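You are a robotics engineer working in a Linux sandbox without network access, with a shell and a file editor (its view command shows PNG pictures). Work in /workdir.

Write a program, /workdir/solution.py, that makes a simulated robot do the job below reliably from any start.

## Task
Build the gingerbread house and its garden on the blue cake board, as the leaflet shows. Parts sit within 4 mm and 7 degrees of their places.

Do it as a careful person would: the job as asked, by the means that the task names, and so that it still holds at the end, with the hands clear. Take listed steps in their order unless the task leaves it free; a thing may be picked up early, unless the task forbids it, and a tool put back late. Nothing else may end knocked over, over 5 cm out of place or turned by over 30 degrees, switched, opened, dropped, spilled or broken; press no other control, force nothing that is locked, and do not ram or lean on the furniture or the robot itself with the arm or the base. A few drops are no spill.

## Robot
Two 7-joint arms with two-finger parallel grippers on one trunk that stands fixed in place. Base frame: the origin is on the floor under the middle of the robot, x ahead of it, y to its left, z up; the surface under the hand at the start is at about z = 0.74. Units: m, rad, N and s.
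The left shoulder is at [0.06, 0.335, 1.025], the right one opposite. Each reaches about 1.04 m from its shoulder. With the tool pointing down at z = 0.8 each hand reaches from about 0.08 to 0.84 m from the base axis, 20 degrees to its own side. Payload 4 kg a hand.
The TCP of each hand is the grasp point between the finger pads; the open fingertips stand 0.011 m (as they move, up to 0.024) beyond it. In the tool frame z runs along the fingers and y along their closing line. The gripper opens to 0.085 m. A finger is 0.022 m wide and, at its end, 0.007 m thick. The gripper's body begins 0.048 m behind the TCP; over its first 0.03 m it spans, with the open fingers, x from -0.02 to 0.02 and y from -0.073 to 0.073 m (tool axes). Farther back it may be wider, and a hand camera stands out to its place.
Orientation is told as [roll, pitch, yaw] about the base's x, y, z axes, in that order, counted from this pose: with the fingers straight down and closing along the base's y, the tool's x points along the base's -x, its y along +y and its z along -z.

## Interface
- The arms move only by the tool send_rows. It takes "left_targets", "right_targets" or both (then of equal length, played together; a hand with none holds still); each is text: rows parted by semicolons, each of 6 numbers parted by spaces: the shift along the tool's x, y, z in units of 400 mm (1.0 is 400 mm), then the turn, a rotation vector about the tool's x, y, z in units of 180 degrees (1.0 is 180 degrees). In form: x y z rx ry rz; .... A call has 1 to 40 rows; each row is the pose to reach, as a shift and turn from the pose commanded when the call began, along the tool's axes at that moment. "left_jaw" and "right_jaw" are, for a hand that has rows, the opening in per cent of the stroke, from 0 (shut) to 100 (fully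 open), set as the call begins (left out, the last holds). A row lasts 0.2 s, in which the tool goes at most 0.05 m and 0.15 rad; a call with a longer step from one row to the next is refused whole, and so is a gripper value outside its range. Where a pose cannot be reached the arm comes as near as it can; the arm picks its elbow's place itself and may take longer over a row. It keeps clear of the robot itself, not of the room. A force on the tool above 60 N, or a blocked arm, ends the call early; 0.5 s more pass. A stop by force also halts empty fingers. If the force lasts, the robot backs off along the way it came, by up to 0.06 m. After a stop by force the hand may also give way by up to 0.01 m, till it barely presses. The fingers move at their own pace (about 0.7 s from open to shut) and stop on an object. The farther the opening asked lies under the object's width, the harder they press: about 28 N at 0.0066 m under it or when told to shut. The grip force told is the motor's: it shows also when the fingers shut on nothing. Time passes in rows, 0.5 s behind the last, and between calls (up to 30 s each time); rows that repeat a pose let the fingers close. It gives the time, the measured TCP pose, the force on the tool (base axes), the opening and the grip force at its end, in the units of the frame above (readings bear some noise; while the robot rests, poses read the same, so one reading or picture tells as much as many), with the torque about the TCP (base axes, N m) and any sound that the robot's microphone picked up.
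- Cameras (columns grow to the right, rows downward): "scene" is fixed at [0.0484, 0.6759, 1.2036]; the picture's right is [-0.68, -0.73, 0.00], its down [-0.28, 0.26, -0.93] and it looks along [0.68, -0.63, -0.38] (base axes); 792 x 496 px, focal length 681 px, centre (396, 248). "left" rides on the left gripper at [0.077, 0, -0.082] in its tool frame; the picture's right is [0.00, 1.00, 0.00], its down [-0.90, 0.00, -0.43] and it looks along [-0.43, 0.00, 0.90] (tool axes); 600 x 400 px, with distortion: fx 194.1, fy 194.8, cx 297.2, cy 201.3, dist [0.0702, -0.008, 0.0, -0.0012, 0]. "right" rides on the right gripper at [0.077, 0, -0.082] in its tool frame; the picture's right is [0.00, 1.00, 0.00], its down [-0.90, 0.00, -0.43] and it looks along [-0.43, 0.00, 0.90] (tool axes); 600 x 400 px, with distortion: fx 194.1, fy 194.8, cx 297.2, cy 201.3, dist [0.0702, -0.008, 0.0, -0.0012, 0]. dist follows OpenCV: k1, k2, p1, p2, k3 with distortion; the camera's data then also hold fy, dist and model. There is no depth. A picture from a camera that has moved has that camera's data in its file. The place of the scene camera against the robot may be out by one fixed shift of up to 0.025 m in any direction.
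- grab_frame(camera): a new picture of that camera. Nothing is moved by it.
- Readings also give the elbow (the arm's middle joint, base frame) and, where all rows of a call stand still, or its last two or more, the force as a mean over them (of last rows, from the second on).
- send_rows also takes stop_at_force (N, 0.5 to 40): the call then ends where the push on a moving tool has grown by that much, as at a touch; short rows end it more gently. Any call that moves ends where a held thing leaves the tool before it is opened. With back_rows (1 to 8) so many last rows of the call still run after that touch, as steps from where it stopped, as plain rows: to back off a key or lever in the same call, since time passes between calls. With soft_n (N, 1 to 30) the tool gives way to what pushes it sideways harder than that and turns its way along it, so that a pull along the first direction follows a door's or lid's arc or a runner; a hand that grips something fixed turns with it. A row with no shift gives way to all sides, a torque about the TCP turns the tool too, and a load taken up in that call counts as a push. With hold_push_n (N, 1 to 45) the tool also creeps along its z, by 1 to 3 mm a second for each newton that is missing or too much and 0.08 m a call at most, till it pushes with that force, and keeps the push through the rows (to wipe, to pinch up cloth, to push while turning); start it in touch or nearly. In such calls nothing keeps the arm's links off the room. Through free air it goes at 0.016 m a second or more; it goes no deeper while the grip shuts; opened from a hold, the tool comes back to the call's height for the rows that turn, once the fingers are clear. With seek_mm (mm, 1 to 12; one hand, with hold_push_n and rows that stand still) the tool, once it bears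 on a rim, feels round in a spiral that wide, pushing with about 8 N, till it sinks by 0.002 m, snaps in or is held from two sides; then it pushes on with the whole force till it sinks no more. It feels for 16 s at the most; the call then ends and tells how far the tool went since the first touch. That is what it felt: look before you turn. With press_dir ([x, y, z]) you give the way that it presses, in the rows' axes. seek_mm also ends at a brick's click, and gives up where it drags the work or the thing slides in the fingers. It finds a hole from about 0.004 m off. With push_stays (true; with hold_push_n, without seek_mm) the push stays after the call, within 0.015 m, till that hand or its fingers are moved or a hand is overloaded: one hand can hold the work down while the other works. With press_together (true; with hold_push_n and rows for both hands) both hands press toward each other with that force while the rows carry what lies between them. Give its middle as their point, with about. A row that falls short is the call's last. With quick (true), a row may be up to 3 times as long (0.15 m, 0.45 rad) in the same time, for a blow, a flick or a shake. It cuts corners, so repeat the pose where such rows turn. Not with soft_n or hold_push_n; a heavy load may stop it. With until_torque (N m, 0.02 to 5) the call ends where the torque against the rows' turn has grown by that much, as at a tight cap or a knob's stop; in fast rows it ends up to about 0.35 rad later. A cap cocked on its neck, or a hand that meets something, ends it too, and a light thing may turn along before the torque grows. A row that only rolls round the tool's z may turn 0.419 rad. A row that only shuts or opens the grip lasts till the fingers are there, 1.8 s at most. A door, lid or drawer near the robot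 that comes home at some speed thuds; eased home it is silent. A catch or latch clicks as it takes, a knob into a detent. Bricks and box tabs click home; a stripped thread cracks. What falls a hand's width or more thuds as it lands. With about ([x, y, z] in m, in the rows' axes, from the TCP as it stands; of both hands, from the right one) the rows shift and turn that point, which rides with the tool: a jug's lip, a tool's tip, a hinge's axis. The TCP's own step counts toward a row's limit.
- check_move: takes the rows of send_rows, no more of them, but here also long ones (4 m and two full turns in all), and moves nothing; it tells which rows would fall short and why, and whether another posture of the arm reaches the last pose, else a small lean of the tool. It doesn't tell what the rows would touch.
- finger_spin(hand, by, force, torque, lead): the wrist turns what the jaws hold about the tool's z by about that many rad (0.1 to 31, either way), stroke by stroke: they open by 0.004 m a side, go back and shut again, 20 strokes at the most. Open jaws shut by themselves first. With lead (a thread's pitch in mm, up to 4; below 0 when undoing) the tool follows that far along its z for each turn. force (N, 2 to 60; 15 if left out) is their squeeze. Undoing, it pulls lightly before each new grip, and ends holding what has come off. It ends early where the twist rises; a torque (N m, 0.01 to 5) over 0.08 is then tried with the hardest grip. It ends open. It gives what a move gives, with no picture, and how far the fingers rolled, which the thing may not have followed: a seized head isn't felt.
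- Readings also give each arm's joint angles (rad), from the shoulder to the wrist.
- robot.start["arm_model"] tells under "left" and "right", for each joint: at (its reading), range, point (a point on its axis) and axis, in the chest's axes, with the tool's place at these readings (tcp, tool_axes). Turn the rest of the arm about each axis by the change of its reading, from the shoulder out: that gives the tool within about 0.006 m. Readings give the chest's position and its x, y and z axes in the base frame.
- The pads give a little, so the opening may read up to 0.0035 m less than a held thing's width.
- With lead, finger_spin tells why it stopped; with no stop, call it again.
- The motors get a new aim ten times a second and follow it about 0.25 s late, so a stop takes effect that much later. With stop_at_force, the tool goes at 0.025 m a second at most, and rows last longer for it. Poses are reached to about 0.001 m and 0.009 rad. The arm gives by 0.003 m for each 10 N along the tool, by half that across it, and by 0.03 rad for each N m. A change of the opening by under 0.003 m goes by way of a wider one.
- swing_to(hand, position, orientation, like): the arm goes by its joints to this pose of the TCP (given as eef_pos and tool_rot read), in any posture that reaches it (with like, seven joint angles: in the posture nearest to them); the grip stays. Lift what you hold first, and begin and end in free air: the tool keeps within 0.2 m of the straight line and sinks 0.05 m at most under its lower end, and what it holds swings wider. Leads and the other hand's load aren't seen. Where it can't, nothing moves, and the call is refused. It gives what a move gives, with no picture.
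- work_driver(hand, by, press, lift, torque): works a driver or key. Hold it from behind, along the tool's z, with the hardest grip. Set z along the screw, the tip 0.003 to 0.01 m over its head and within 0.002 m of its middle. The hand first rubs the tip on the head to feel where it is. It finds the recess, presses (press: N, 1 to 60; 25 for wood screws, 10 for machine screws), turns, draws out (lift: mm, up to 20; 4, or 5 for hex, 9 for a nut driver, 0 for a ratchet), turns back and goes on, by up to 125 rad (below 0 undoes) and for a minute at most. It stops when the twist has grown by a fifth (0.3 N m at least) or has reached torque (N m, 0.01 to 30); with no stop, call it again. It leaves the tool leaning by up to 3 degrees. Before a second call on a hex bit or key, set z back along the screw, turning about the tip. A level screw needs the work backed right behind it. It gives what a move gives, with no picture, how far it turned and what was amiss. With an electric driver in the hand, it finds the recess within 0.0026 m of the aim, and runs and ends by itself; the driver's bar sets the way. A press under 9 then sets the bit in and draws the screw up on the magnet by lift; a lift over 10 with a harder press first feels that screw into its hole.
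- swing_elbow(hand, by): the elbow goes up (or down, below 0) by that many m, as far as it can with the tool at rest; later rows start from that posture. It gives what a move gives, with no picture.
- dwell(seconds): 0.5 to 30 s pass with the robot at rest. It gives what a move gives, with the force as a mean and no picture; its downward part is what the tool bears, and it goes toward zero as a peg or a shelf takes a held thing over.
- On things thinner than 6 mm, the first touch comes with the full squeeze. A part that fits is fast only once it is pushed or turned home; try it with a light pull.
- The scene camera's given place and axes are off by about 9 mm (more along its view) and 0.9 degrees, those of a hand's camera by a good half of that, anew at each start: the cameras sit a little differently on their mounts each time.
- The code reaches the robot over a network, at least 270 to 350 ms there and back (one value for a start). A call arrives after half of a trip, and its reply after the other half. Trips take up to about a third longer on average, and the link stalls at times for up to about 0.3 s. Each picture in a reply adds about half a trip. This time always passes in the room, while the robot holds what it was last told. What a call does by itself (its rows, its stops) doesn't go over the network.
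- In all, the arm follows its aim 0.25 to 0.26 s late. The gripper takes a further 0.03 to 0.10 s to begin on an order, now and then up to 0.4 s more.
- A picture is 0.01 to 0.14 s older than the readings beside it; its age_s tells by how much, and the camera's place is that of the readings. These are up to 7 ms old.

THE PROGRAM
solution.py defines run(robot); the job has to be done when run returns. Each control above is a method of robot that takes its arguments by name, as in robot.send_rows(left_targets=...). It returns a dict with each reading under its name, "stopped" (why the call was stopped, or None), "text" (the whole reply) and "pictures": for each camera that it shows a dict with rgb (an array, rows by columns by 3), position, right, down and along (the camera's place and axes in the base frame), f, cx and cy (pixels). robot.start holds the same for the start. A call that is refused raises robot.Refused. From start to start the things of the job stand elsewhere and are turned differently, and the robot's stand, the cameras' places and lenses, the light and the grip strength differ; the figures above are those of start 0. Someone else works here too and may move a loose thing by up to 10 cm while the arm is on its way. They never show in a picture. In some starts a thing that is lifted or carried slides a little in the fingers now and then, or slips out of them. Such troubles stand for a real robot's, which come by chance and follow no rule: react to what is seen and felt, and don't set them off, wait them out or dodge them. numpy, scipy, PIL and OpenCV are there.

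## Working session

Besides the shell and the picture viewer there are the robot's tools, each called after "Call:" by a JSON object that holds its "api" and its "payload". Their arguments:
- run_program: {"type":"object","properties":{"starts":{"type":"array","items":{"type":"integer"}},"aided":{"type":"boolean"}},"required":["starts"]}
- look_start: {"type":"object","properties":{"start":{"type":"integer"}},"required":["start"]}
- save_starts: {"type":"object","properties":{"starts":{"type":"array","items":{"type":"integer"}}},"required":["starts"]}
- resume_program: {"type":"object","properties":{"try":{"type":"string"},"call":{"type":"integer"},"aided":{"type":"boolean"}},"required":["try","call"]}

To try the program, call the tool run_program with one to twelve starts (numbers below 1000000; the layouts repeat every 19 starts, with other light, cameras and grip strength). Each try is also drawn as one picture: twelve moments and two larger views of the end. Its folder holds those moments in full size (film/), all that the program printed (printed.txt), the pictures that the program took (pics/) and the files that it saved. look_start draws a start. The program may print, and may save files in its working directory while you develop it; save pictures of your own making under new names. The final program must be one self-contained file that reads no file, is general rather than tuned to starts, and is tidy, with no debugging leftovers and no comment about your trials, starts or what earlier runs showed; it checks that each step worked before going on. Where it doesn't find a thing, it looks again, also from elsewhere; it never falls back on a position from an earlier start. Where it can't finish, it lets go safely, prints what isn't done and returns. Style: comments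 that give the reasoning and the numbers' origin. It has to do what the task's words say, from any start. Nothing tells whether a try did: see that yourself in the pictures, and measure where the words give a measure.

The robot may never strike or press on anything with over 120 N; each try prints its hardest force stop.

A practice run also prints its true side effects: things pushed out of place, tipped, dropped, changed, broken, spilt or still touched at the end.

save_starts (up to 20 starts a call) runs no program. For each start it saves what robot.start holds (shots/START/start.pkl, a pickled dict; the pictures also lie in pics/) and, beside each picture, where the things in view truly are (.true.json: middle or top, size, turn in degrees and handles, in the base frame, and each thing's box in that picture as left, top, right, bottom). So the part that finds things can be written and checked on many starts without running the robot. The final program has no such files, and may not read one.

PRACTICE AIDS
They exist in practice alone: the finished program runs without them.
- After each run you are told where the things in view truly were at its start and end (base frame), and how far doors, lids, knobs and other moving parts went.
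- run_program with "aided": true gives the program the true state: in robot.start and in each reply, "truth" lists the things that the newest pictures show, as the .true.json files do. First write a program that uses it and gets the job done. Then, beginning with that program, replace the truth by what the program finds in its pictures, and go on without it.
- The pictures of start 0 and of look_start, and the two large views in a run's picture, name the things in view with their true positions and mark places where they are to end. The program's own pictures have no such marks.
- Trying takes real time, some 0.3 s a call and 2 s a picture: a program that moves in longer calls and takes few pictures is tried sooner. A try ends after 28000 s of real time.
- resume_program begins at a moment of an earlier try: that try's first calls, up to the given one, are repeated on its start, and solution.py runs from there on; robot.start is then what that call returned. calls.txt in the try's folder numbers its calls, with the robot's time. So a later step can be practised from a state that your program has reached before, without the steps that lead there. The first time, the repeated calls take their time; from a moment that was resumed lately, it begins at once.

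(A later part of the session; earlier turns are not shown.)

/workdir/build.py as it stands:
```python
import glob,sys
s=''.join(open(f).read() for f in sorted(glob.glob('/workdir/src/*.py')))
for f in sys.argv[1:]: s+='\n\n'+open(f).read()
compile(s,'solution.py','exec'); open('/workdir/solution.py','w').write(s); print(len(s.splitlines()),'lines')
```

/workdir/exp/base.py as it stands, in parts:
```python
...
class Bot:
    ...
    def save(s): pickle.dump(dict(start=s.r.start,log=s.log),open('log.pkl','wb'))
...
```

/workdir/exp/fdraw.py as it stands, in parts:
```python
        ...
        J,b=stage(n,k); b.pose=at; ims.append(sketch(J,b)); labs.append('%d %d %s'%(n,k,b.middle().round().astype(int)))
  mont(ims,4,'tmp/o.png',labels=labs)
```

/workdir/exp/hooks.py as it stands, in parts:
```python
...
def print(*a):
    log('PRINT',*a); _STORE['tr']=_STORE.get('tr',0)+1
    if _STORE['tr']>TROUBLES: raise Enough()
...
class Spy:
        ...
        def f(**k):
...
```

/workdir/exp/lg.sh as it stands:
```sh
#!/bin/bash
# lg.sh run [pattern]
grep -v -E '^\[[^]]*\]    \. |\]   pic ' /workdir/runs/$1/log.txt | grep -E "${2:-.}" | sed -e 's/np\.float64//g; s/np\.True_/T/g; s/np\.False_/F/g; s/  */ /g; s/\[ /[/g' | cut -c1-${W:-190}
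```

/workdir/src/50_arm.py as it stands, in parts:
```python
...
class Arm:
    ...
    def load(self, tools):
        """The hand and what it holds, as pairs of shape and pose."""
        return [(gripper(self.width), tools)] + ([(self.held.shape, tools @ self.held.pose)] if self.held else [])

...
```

Call:
{"api": "resume_program", "payload": {"try": "018_start74", "call": 470}}

```text
start 74: the program ran to its end; ended at 799 s after 34 calls; force stops 0; side effects: none; picture: runs/020_start74/film.png
truly, at the start (base frame, m): blue cake board middle [0.73, 0.102, 0.752], turned 89.0 degrees; gingerbread door gable middle [0.716, 0.365, 0.797], turned -104.0 degrees; gingerbread window gable middle [0.78, 0.349, 0.797], turned -104.0 degrees; gingerbread wall middle [0.59, 0.396, 0.776], turned -104.0 degrees; forked tree half middle [0.622, 0.527, 0.78], turned -104.0 degrees; pointed tree half middle [0.748, 0.496, 0.795], turned -104.0 degrees; gingerbread fence middle [0.617, -0.176, 0.766], turned -91.0 degrees; gingerbread roof panel middle [0.747, -0.181, 0.77], turned -91.0 degrees; lollipop middle [0.528, -0.371, 0.751], turned -29.0 degrees; gingerbread wall middle [0.653, 0.38, 0.776], turned -104.0 degrees; forked tree half middle [0.685, 0.511, 0.78], turned -104.0 degrees; pointed tree half middle [0.812, 0.481, 0.795], turned -104.0 degrees; gingerbread fence middle [0.614, -0.3, 0.766], turned -91.0 degrees; gingerbread roof panel middle [0.825, -0.324, 0.763], turned -155.0 degrees; lollipop middle [0.596, -0.411, 0.748], turned -9.0 degrees; gingerbread gate middle [0.547, -0.149, 0.77], turned -91.0 degrees
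truly, at the end (base frame, m): blue cake board middle [0.699, 0.105, 0.752], turned 88.0 degrees; gingerbread door gable middle [0.716, 0.105, 0.801], turned 87.0 degrees; gingerbread window gable middle [0.632, 0.109, 0.801], turned -93.0 degrees; gingerbread wall middle [0.676, 0.142, 0.78], turned -3.0 degrees; forked tree half middle [0.622, 0.527, 0.78], turned -104.0 degrees; pointed tree half middle [0.748, 0.496, 0.795], turned -104.0 degrees; gingerbread fence middle [0.617, -0.176, 0.766], turned -91.0 degrees; gingerbread roof panel middle [0.747, -0.181, 0.77], turned -91.0 degrees; lollipop middle [0.528, -0.371, 0.751], turned -29.0 degrees; gingerbread wall middle [0.672, 0.071, 0.78], turned 177.0 degrees; forked tree half middle [0.685, 0.511, 0.78], turned -104.0 degrees; pointed tree half middle [0.812, 0.481, 0.795], turned -104.0 degrees; gingerbread fence middle [0.614, -0.3, 0.766], turned -91.0 degrees; gingerbread roof panel middle [0.675, 0.143, 0.831], turned -93.0 degrees; lollipop middle [0.596, -0.411, 0.748], turned -9.0 degrees; gingerbread gate middle [0.547, -0.149, 0.77], turned -91.0 degrees
```

```bash
cd /workdir; cut -c1-200 runs/020_start74/log.txt | head -24; grep -E 'SITS|PRINT' runs/020_start74/log.txt | cut -c1-200
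```

```text
[471 r9 c2 s739]    . send_rows right 14  [ 813.7 -320.2 1020.5] q [ 0.14  0.68 -0.09  1.34 -2.13 -0.59  1.91] F [-0.5, -0.2, -0.8] w 0.0162  
[472 r13 c2 s744]    . send_rows right 16  [ 864.4 -311.2 1109.9] q [ 0.14  0.61  0.08  1.38 -1.84 -0.16  1.75] F [-0.6, 0.5, -0.7] w 0.0162  
[473 r18 c2 s748]    . send_rows right 16  [ 854.6 -283.2 1141.2] q [ 0.07  0.56  0.1   1.41 -1.5   0.17  1.59] F [0.8, 1.0, -0.1] w 0.0162  
[474 r23 c2 s752]    . send_rows right 16  [ 800.5 -268.  1122.2] q [ 0.05  0.5   0.2   1.44 -1.17  0.52  1.41] F [0.1, -0.1, -0.4] w 0.0162  
[475 r28 c2 s756]    . send_rows right 16  [ 714.8 -293.9 1073.1] q [ 0.04  0.46  0.3   1.46 -0.87  0.84  1.27] F [-0.6, 0.2, -0.4] w 0.0162  
[475 r28 c2 s756] unbend right [ 0.04  0.46  0.3   1.46 -0.87  0.84  1.27] (1.3s)
[475 r29 c3 s756] PUT right roof panel [30.3 25.  72.7]
[477 r33 c3 s759]    . send_rows right 5  [ 708.2 -210.5 1071.3] q [ 0.3   0.42  0.36  1.51 -0.74  0.68  1.12] F [-0.5, -0.3, -0.3] w 0.0162  
[479 r35 c3 s761]    . send_rows right 3  [ 694.  -116.3 1073.7] q [ 0.62  0.44  0.47  1.49 -0.48  0.6   0.82] F [-0.6, -1.1, 0.2] w 0.0162  
[481 r38 c3 s763]    . send_rows right 6  [ 671.4   86.2 1074.7] q [ 1.06  0.72  0.7   1.05 -0.19  0.87  0.4 ] F [-0.5, 0.6, -0.1] w 0.0162  
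[482 r40 c3 s765]    . swing_elbow right 1 {'by': 0.01} [ 671.2   86.  1075. ] q [ 1.    0.69  0.57  1.05 -0.07  0.86  0.33] F [0.1, 0.0, -0.2] w 0.0162  
[484 r43 c3 s768]    . send_rows right 9  [665.2 143.5 883.6] q [ 1.09  0.98  0.57  1.14 -0.01  0.59  0.15] F [0.9, 0.2, -1.0] w 0.0162  
[485 r45 c3 s770]    . swing_elbow right 1 {'by': 0.01} [665.3 143.5 883.7] q [1.02 0.96 0.41 1.13 0.22 0.61 0.01] F [0.3, 0.1, -1.3] w 0.0162  
[486 r47 c3 s770]   pic 73 right
[488 r55 c5 s775]    . send_rows left 8  [542.  444.9 936.2] q [-0.49  0.64 -0.15  1.38 -0.2   1.27  1.08] F [0.2, -1.1, -0.5] w 0.0201  
[490 r59 c5 s779]    . send_rows left 10  [730.5 237.1 873.3] q [-0.28  1.23 -0.47  0.62 -0.27  1.46  1.62] F [-0.6, 0.6, -0.3] w 0.0201  
[491 r61 c5 s781]    . swing_elbow left 1 {'by': 0.02} [730.6 237.3 873.7] q [-0.2   1.19 -0.16  0.64 -0.56  1.5   1.71] F [-0.3, 0.2, 0.4] w 0.0201  
[492 r63 c5 s781]   pic 74 left
[492 r64 c6 s781] measure roof panel True [73, 74] moved [-3.9  1.  -3.   0.6 -1.3 -0.5] blur 0.55 fit 440 0.88 credit 0.83 8920 (0.7s)
[492 r65 c7 s781] follow cake board True [73, 74] moved [ 0.8 -0.3 -0.   0.   0.   0.3] [607.     0.88] (0.2s)
[493 r68 c7 s784]    . send_rows right 1  [662.9 147.6 887.1] q [1.   0.96 0.38 1.09 0.21 0.66 0.05] F [0.2, -0.1, -0.1] w 0.0162  
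[494 r69 c7 s785]    . send_rows right 1  [662.8 148.1 887.6] q [1.   0.96 0.38 1.09 0.21 0.66 0.05] F [-0.6, -0.1, -0.6] w 0.0162  
[495 r70 c7 s786]    . send_rows right 1  [662.8 148.1 888.4] q [1.   0.96 0.38 1.09 0.21 0.66 0.05] F [-0.3, 0.6, -0.4] w 0.0162  
[496 r73 c7 s789]    . send_rows right 8 {'stop_at_force': 7} [661.4 146.9 859. ] q [1.   0.99 0.38 1.12 0.21 0.6  0.03] F [0.4, -0.3, -0.5] w 0.0162  
[504 r92 c10 s798] put SITS roof panel 0.10 [-0.2  0.3  0.  -0.3 -0.4  0.1] (7.3s)
```

```bash
cd /workdir && python build.py exp/hooks.py && rm -rf tmp/src_run021 && cp -r src tmp/src_run021 && df -h /workdir | tail -1 && du -sh runs
```

```text
2469 lines
/dev/vda        252G   11G   71G  13% /
8.8G	runs
```

Call:
{"api": "run_program", "payload": {"starts": [84,86,87,81,93,78,76,91]}}

```text
start 84: the program ran to its end; ended at 2599 s after 1667 calls; force stops 0; side effects: none; picture: runs/021_start84/film.png
truly, at the start (base frame, m): blue cake board middle [0.672, 0.027, 0.752], turned -88.0 degrees; gingerbread door gable middle [0.691, 0.283, 0.797], turned -95.0 degrees; gingerbread window gable middle [0.755, 0.277, 0.797], turned -95.0 degrees; gingerbread wall middle [0.561, 0.296, 0.776], turned -95.0 degrees; forked tree half middle [0.574, 0.43, 0.78], turned -95.0 degrees; pointed tree half middle [0.704, 0.418, 0.795], turned -95.0 degrees; gingerbread fence middle [0.589, -0.225, 0.766], turned -87.0 degrees; gingerbread roof panel middle [0.691, -0.321, 0.77], turned 109.0 degrees; lollipop middle [0.841, -0.426, 0.748], turned 146.0 degrees; gingerbread wall middle [0.626, 0.29, 0.776], turned -95.0 degrees; forked tree half middle [0.639, 0.424, 0.78], turned -95.0 degrees; pointed tree half middle [0.768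, 0.412, 0.795], turned -95.0 degrees; gingerbread fence middle [0.597, -0.349, 0.766], turned -87.0 degrees; gingerbread roof panel middle [0.594, -0.474, 0.756], turned 58.0 degrees; lollipop middle [0.675, -0.211, 0.761], turned -49.0 degrees; gingerbread gate middle [0.518, -0.203, 0.77], turned -87.0 degrees
truly, at the end (base frame, m): blue cake board middle [0.672, 0.027, 0.752], turned -88.0 degrees; gingerbread door gable middle [0.654, 0.027, 0.801], turned 92.0 degrees; gingerbread window gable middle [0.739, 0.03, 0.801], turned 92.0 degrees; gingerbread wall middle [0.698, -0.008, 0.78], turned 2.0 degrees; forked tree half middle [0.706, -0.08, 0.784], turned 92.0 degrees; pointed tree half middle [0.706, -0.081, 0.799], turned -178.0 degrees; gingerbread roof panel middle [0.696, 0.065, 0.831], turned 92.0 degrees; lollipop middle [0.634, 0.106, 0.784], turned 69.0 degrees; gingerbread wall middle [0.695, 0.064, 0.78], turned 2.0 degrees; forked tree half middle [0.698, 0.137, 0.784], turned -88.0 degrees; pointed tree half middle [0.697, 0.136, 0.799], turned -178.0 degrees; gingerbread fence middle [0.589, 0.115, 0.77], turned 92.0 degrees; gingerbread roof panel middle [0.698, -0.007, 0.831], turned -88.0 degrees; lollipop middle [0.64, -0.054, 0.784], turned 174.0 degrees; gingerbread gate middle [0.592, 0.025, 0.774], turned 93.0 degrees; gingerbread chimney middle [0.697, 0.029, 0.867], turned -88.0 degrees

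start 86: the program ran to its end; ended at 1947 s after 1202 calls; force stops 0; side effects: none; picture: runs/021_start86/film.png
truly, at the start (base frame, m): blue cake board middle [0.624, -0.034, 0.752], turned -179.0 degrees; gingerbread door gable middle [0.661, 0.184, 0.797], turned -107.0 degrees; gingerbread window gable middle [0.723, 0.164, 0.797], turned -107.0 degrees; gingerbread wall middle [0.537, 0.223, 0.776], turned -107.0 degrees; forked tree half middle [0.577, 0.351, 0.78], turned -107.0 degrees; pointed tree half middle [0.701, 0.312, 0.795], turned -107.0 degrees; gingerbread fence middle [0.574, -0.252, 0.766], turned -90.0 degrees; gingerbread roof panel middle [0.686, -0.22, 0.77], turned 61.0 degrees; lollipop middle [0.544, -0.189, 0.752], turned 26.0 degrees; gingerbread wall middle [0.599, 0.203, 0.776], turned -107.0 degrees; forked tree half middle [0.639, 0.332, 0.78], turned -107.0 degrees; pointed tree half middle [0.763, 0.293, 0.795], turned -107.0 degrees; gingerbread fence middle [0.574, -0.376, 0.766], turned -90.0 degrees; gingerbread roof panel middle [0.754, -0.442, 0.767], turned 80.0 degrees; lollipop middle [0.722, -0.53, 0.748], turned -9.0 degrees; gingerbread gate middle [0.504, -0.226, 0.77], turned -90.0 degrees
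truly, at the end (base frame, m): blue cake board middle [0.624, -0.034, 0.752], turned -179.0 degrees; gingerbread door gable middle [0.623, -0.017, 0.801], turned 1.0 degrees; gingerbread window gable middle [0.624, -0.103, 0.801], turned -179.0 degrees; gingerbread wall middle [0.66, -0.059, 0.78], turned 91.0 degrees; forked tree half middle [0.732, -0.061, 0.784], turned -179.0 degrees; pointed tree half middle [0.733, -0.061, 0.799], turned -89.0 degrees; gingerbread fence middle [0.712, 0.048, 0.77], turned 1.0 degrees; gingerbread roof panel middle [0.588, -0.06, 0.831], turned -179.0 degrees; lollipop middle [0.543, -0.001, 0.784], turned -150.0 degrees; gingerbread wall middle [0.588, -0.061, 0.78], turned -89.0 degrees; forked tree half middle [0.516, -0.066, 0.784], turned 2.0 degrees; pointed tree half middle [0.516, -0.066, 0.799], turned 92.0 degrees; gingerbread fence middle [0.531, 0.044, 0.77], turned 1.0 degrees; gingerbread roof panel middle [0.659, -0.059, 0.831], turned -179.0 degrees; lollipop middle [0.702, 0.004, 0.784], turned -13.0 degrees; gingerbread gate middle [0.622, 0.045, 0.774], turned 1.0 degrees

start 87: the program ran to its end; ended at 1706 s after 1107 calls; force stops 0; side effects: none; picture: runs/021_start87/film.png
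truly, at the start (base frame, m): blue cake board middle [0.525, 0.02, 0.752], turned -93.0 degrees; gingerbread door gable middle [0.557, 0.32, 0.797], turned -109.0 degrees; gingerbread window gable middle [0.619, 0.299, 0.797], turned -109.0 degrees; gingerbread wall middle [0.434, 0.362, 0.776], turned -109.0 degrees; forked tree half middle [0.478, 0.489, 0.78], turned -109.0 degrees; pointed tree half middle [0.601, 0.448, 0.795], turned -109.0 degrees; gingerbread fence middle [0.481, -0.275, 0.766], turned -89.0 degrees; gingerbread roof panel middle [0.611, -0.276, 0.77], turned -89.0 degrees; lollipop middle [0.658, -0.393, 0.761], turned 61.0 degrees; gingerbread wall middle [0.496, 0.341, 0.776], turned -109.0 degrees; forked tree half middle [0.539, 0.469, 0.78], turned -109.0 degrees; pointed tree half middle [0.662, 0.427, 0.795], turned -109.0 degrees; gingerbread fence middle [0.483, -0.399, 0.766], turned -89.0 degrees; gingerbread roof panel middle [0.563, -0.406, 0.768], turned -18.0 degrees; lollipop middle [0.352, -0.245, 0.748], turned 180.0 degrees; gingerbread gate middle [0.411, -0.25, 0.77], turned -89.0 degrees
truly, at the end (base frame, m): blue cake board middle [0.525, 0.02, 0.752], turned -93.0 degrees; gingerbread door gable middle [0.508, 0.022, 0.801], turned -93.0 degrees; gingerbread window gable middle [0.593, 0.017, 0.801], turned -93.0 degrees; gingerbread wall middle [0.552, 0.056, 0.78], turned 177.0 degrees; forked tree half middle [0.561, 0.127, 0.784], turned -92.0 degrees; pointed tree half middle [0.561, 0.126, 0.799], turned 178.0 degrees; gingerbread fence middle [0.449, 0.115, 0.77], turned -93.0 degrees; gingerbread roof panel middle [0.553, 0.055, 0.831], turned 87.0 degrees; lollipop middle [0.487, -0.058, 0.784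], turned 46.0 degrees; gingerbread wall middle [0.549, -0.016, 0.78], turned -3.0 degrees; forked tree half middle [0.551, -0.089, 0.784], turned 88.0 degrees; pointed tree half middle [0.551, -0.09, 0.799], turned -2.0 degrees; gingerbread fence middle [0.441, -0.066, 0.77], turned 87.0 degrees; gingerbread roof panel middle [0.549, -0.016, 0.831], turned -93.0 degrees; lollipop middle [0.495, 0.102, 0.784], turned 3.0 degrees; gingerbread gate middle [0.445, 0.025, 0.774], turned 87.0 degrees

start 81: the program ran to its end; ended at 3008 s after 1795 calls; force stops 0; side effects: none; picture: runs/021_start81/film.png
truly, at the start (base frame, m): blue cake board middle [0.638, 0.068, 0.752], turned -92.0 degrees; gingerbread door gable middle [0.612, 0.374, 0.797], turned -70.0 degrees; gingerbread window gable middle [0.673, 0.397, 0.797], turned -70.0 degrees; gingerbread wall middle [0.489, 0.33, 0.776], turned -70.0 degrees; forked tree half middle [0.443, 0.457, 0.78], turned -70.0 degrees; pointed tree half middle [0.565, 0.501, 0.795], turned -70.0 degrees; gingerbread fence middle [0.541, -0.173, 0.766], turned -92.0 degrees; gingerbread roof panel middle [0.75, -0.252, 0.762], turned 16.0 degrees; lollipop middle [0.566, -0.448, 0.748], turned 66.0 degrees; gingerbread wall middle [0.551, 0.352, 0.776], turned -70.0 degrees; forked tree half middle [0.504, 0.479, 0.78], turned -70.0 degrees; pointed tree half middle [0.626, 0.524, 0.795], turned -70.0 degrees; gingerbread fence middle [0.537, -0.297, 0.766], turned -92.0 degrees; gingerbread roof panel middle [0.621, -0.321, 0.769], turned 178.0 degrees; lollipop middle [0.423, -0.046, 0.748], turned -100.0 degrees; gingerbread gate middle [0.472, -0.144, 0.77], turned -92.0 degrees
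truly, at the end (base frame, m): blue cake board middle [0.638, 0.068, 0.752], turned -92.0 degrees; gingerbread door gable middle [0.621, 0.068, 0.801], turned -92.0 degrees; gingerbread window gable middle [0.706, 0.065, 0.801], turned -92.0 degrees; gingerbread wall middle [0.664, 0.103, 0.78], turned 178.0 degrees; forked tree half middle [0.666, -0.042, 0.784], turned 88.0 degrees; pointed tree half middle [0.672, 0.176, 0.799], turned 179.0 degrees; gingerbread fence middle [0.562, 0.161, 0.77], turned -91.0 degrees; gingerbread roof panel middle [0.662, 0.031, 0.831], turned -92.0 degrees; lollipop middle [0.601, -0.011, 0.784], turned -178.0 degrees; gingerbread wall middle [0.662, 0.031, 0.78], turned -2.0 degrees; forked tree half middle [0.671, 0.175, 0.784], turned 89.0 degrees; pointed tree half middle [0.666, -0.043, 0.799], turned -2.0 degrees; gingerbread fence middle [0.555, -0.02, 0.77], turned -92.0 degrees; gingerbread roof panel middle [0.666, 0.103, 0.831], turned -92.0 degrees; lollipop middle [0.605, 0.149, 0.784], turned 151.0 degrees; gingerbread gate middle [0.558, 0.071, 0.774], turned 89.0 degrees

start 93: the program ran to its end; ended at 2679 s after 1654 calls; force stops 0; side effects: none; picture: runs/021_start93/film.png
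truly, at the start (base frame, m): blue cake board middle [0.73, 0.101, 0.752], turned 89.0 degrees; gingerbread door gable middle [0.717, 0.365, 0.797], turned -104.0 degrees; gingerbread window gable middle [0.78, 0.349, 0.797], turned -104.0 degrees; gingerbread wall middle [0.59, 0.395, 0.776], turned -104.0 degrees; forked tree half middle [0.622, 0.527, 0.78], turned -104.0 degrees; pointed tree half middle [0.749, 0.496, 0.795], turned -104.0 degrees; gingerbread fence middle [0.617, -0.177, 0.766], turned -91.0 degrees; gingerbread roof panel middle [0.747, -0.182, 0.77], turned -91.0 degrees; lollipop middle [0.528, -0.372, 0.751], turned -29.0 degrees; gingerbread wall middle [0.653, 0.38, 0.776], turned -104.0 degrees; forked tree half middle [0.686, 0.511, 0.78], turned -104.0 degrees; pointed tree half middle [0.812, 0.48, 0.795], turned -104.0 degrees; gingerbread fence middle [0.614, -0.3, 0.766], turned -91.0 degrees; gingerbread roof panel middle [0.825, -0.324, 0.763], turned -155.0 degrees; lollipop middle [0.596, -0.411, 0.748], turned -9.0 degrees; gingerbread gate middle [0.547, -0.149, 0.77], turned -91.0 degrees
truly, at the end (base frame, m): blue cake board middle [0.695, 0.1, 0.752], turned 91.0 degrees; gingerbread door gable middle [0.712, 0.102, 0.801], turned 91.0 degrees; gingerbread window gable middle [0.628, 0.101, 0.801], turned -89.0 degrees; gingerbread wall middle [0.67, 0.064, 0.78], turned -179.0 degrees; forked tree half middle [0.667, -0.008, 0.784], turned 90.0 degrees; pointed tree half middle [0.666, -0.009, 0.799], turned -180.0 degrees; gingerbread fence middle [0.777, 0.011, 0.77], turned -89.0 degrees; gingerbread roof panel middle [0.67, 0.065, 0.831], turned 91.0 degrees; lollipop middle [0.729, 0.181, 0.784], turned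 -169.0 degrees; gingerbread wall middle [0.669, 0.136, 0.78], turned 1.0 degrees; forked tree half middle [0.663, 0.208, 0.784], turned 91.0 degrees; pointed tree half middle [0.662, 0.209, 0.799], turned -179.0 degrees; gingerbread fence middle [0.774, 0.192, 0.77], turned -89.0 degrees; gingerbread roof panel middle [0.669, 0.137, 0.831], turned -89.0 degrees; lollipop middle [0.732, 0.021, 0.784], turned -172.0 degrees; gingerbread gate middle [0.775, 0.101, 0.774], turned -88.0 degrees

start 78: the program ran to its end; ended at 2388 s after 1435 calls; force stops 0; side effects: none; picture: runs/021_start78/film.png
truly, at the start (base frame, m): blue cake board middle [0.71, 0.074, 0.752], turned -179.0 degrees; gingerbread door gable middle [0.707, 0.35, 0.797], turned -77.0 degrees; gingerbread window gable middle [0.77, 0.364, 0.797], turned -77.0 degrees; gingerbread wall middle [0.58, 0.321, 0.776], turned -77.0 degrees; forked tree half middle [0.55, 0.453, 0.78], turned -77.0 degrees; pointed tree half middle [0.677, 0.482, 0.795], turned -77.0 degrees; gingerbread fence middle [0.606, -0.183, 0.766], turned -83.0 degrees; gingerbread roof panel middle [0.714, -0.152, 0.77], turned -124.0 degrees; lollipop middle [0.908, -0.161, 0.748], turned -164.0 degrees; gingerbread wall middle [0.643, 0.336, 0.776], turned -77.0 degrees; forked tree half middle [0.614, 0.467, 0.78], turned -77.0 degrees; pointed tree half middle [0.741, 0.496, 0.795], turned -77.0 degrees; gingerbread fence middle [0.621, -0.306, 0.766], turned -83.0 degrees; gingerbread roof panel middle [0.789, -0.295, 0.77], turned 139.0 degrees; lollipop middle [0.568, -0.175, 0.756], turned -158.0 degrees; gingerbread gate middle [0.533, -0.166, 0.77], turned -83.0 degrees
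truly, at the end (base frame, m): blue cake board middle [0.672, 0.077, 0.752], turned -177.0 degrees; gingerbread door gable middle [0.671, 0.094, 0.801], turned 3.0 degrees; gingerbread window gable middle [0.675, 0.009, 0.801], turned 3.0 degrees; gingerbread wall middle [0.709, 0.053, 0.78], turned 93.0 degrees; forked tree half middle [0.781, 0.051, 0.784], turned 3.0 degrees; pointed tree half middle [0.781, 0.051, 0.799], turned -88.0 degrees; gingerbread fence middle [0.758, 0.161, 0.77], turned 3.0 degrees; gingerbread roof panel middle [0.709, 0.053, 0.831], turned -177.0 degrees; lollipop middle [0.59, 0.109, 0.784], turned 73.0 degrees; gingerbread wall middle [0.637, 0.05, 0.78], turned -87.0 degrees; forked tree half middle [0.565, 0.042, 0.784], turned -178.0 degrees; pointed tree half middle [0.565, 0.042, 0.799], turned -88.0 degrees; gingerbread fence middle [0.578, 0.153, 0.77], turned 3.0 degrees; gingerbread roof panel middle [0.637, 0.051, 0.831], turned 3.0 degrees; lollipop middle [0.751, 0.116, 0.784], turned 32.0 degrees; gingerbread chimney middle [0.673, 0.052, 0.867], turned -177.0 degrees

start 76: the program ran to its end; ended at 1692 s after 1044 calls; force stops 0; side effects: none; picture: runs/021_start76/film.png
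truly, at the start (base frame, m): blue cake board middle [0.683, 0.052, 0.752], turned -84.0 degrees; gingerbread door gable middle [0.728, 0.308, 0.797], turned -93.0 degrees; gingerbread window gable middle [0.792, 0.305, 0.797], turned -93.0 degrees; gingerbread wall middle [0.598, 0.313, 0.776], turned -93.0 degrees; forked tree half middle [0.604, 0.448, 0.78], turned -93.0 degrees; pointed tree half middle [0.734, 0.443, 0.795], turned -93.0 degrees; gingerbread fence middle [0.623, -0.264, 0.766], turned -89.0 degrees; gingerbread roof panel middle [0.779, -0.235, 0.77], turned 77.0 degrees; lollipop middle [0.527, -0.306, 0.752], turned -101.0 degrees; gingerbread wall middle [0.663, 0.311, 0.776], turned -93.0 degrees; forked tree half middle [0.669, 0.445, 0.78], turned -93.0 degrees; pointed tree half middle [0.798, 0.44, 0.795], turned -93.0 degrees; gingerbread fence middle [0.625, -0.388, 0.766], turned -89.0 degrees; gingerbread roof panel middle [0.711, -0.384, 0.769], turned 19.0 degrees; lollipop middle [0.493, -0.393, 0.748], turned 145.0 degrees; gingerbread gate middle [0.552, -0.239, 0.77], turned -89.0 degrees
truly, at the end (base frame, m): blue cake board middle [0.683, 0.052, 0.752], turned -84.0 degrees; gingerbread door gable middle [0.666, 0.051, 0.801], turned 96.0 degrees; gingerbread window gable middle [0.75, 0.059, 0.801], turned 96.0 degrees; gingerbread wall middle [0.712, 0.019, 0.78], turned -174.0 degrees; forked tree half middle [0.701, 0.163, 0.784], turned -84.0 degrees; pointed tree half middle [0.724, -0.053, 0.799], turned -174.0 degrees; gingerbread fence middle [0.613, -0.046, 0.77], turned 96.0 degrees; gingerbread roof panel middle [0.704, 0.091, 0.831], turned 96.0 degrees; lollipop middle [0.656, -0.031, 0.784], turned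 124.0 degrees; gingerbread wall middle [0.705, 0.091, 0.78], turned -174.0 degrees; forked tree half middle [0.724, -0.053, 0.784], turned 96.0 degrees; pointed tree half middle [0.701, 0.163, 0.799], turned -173.0 degrees; gingerbread fence middle [0.594, 0.134, 0.77], turned 96.0 degrees; gingerbread roof panel middle [0.712, 0.019, 0.831], turned -84.0 degrees; lollipop middle [0.64, 0.128, 0.784], turned 18.0 degrees; gingerbread gate middle [0.603, 0.045, 0.774], turned 95.0 degrees

start 91: the program ran to its end; ended at 2222 s after 1427 calls; force stops 0; side effects: none; picture: runs/021_start91/film.png
truly, at the start (base frame, m): blue cake board middle [0.681, -0.039, 0.752], turned -85.0 degrees; gingerbread door gable middle [0.638, 0.243, 0.797], turned -88.0 degrees; gingerbread window gable middle [0.703, 0.245, 0.797], turned -88.0 degrees; gingerbread wall middle [0.508, 0.239, 0.776], turned -88.0 degrees; forked tree half middle [0.504, 0.374, 0.78], turned -88.0 degrees; pointed tree half middle [0.634, 0.378, 0.795], turned -88.0 degrees; gingerbread fence middle [0.571, -0.278, 0.766], turned -90.0 degrees; gingerbread roof panel middle [0.672, -0.281, 0.77], turned -113.0 degrees; lollipop middle [0.435, -0.207, 0.747], turned -20.0 degrees; gingerbread wall middle [0.573, 0.241, 0.776], turned -88.0 degrees; forked tree half middle [0.569, 0.376, 0.78], turned -88.0 degrees; pointed tree half middle [0.699, 0.38, 0.795], turned -88.0 degrees; gingerbread fence middle [0.571, -0.402, 0.766], turned -90.0 degrees; gingerbread roof panel middle [0.707, -0.427, 0.77], turned 93.0 degrees; lollipop middle [0.494, -0.082, 0.748], turned -171.0 degrees; gingerbread gate middle [0.501, -0.252, 0.77], turned -90.0 degrees
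truly, at the end (base frame, m): blue cake board middle [0.681, -0.039, 0.752], turned -85.0 degrees; gingerbread door gable middle [0.663, -0.041, 0.801], turned -85.0 degrees; gingerbread window gable middle [0.748, -0.033, 0.801], turned -85.0 degrees; gingerbread wall middle [0.709, -0.073, 0.78], turned -175.0 degrees; pointed tree half middle [0.72, -0.143, 0.799], turned 6.0 degrees; gingerbread fence middle [0.609, -0.136, 0.77], turned -84.0 degrees; gingerbread roof panel middle [0.704, -0.001, 0.831], turned -85.0 degrees; lollipop middle [0.654, -0.122, 0.784], turned 15.0 degrees; gingerbread wall middle [0.702, -0.001, 0.78], turned 5.0 degrees; forked tree half middle [0.701, 0.072, 0.784], turned 96.0 degrees; pointed tree half middle [0.7, 0.072, 0.799], turned 6.0 degrees; gingerbread fence middle [0.592, 0.043, 0.77], turned -85.0 degrees; gingerbread roof panel middle [0.71, -0.073, 0.831], turned 95.0 degrees; lollipop middle [0.639, 0.037, 0.784], turned 175.0 degrees; gingerbread gate middle [0.602, -0.046, 0.774], turned 96.0 degrees; gingerbread chimney middle [0.706, -0.037, 0.867], turned -85.0 degrees
```

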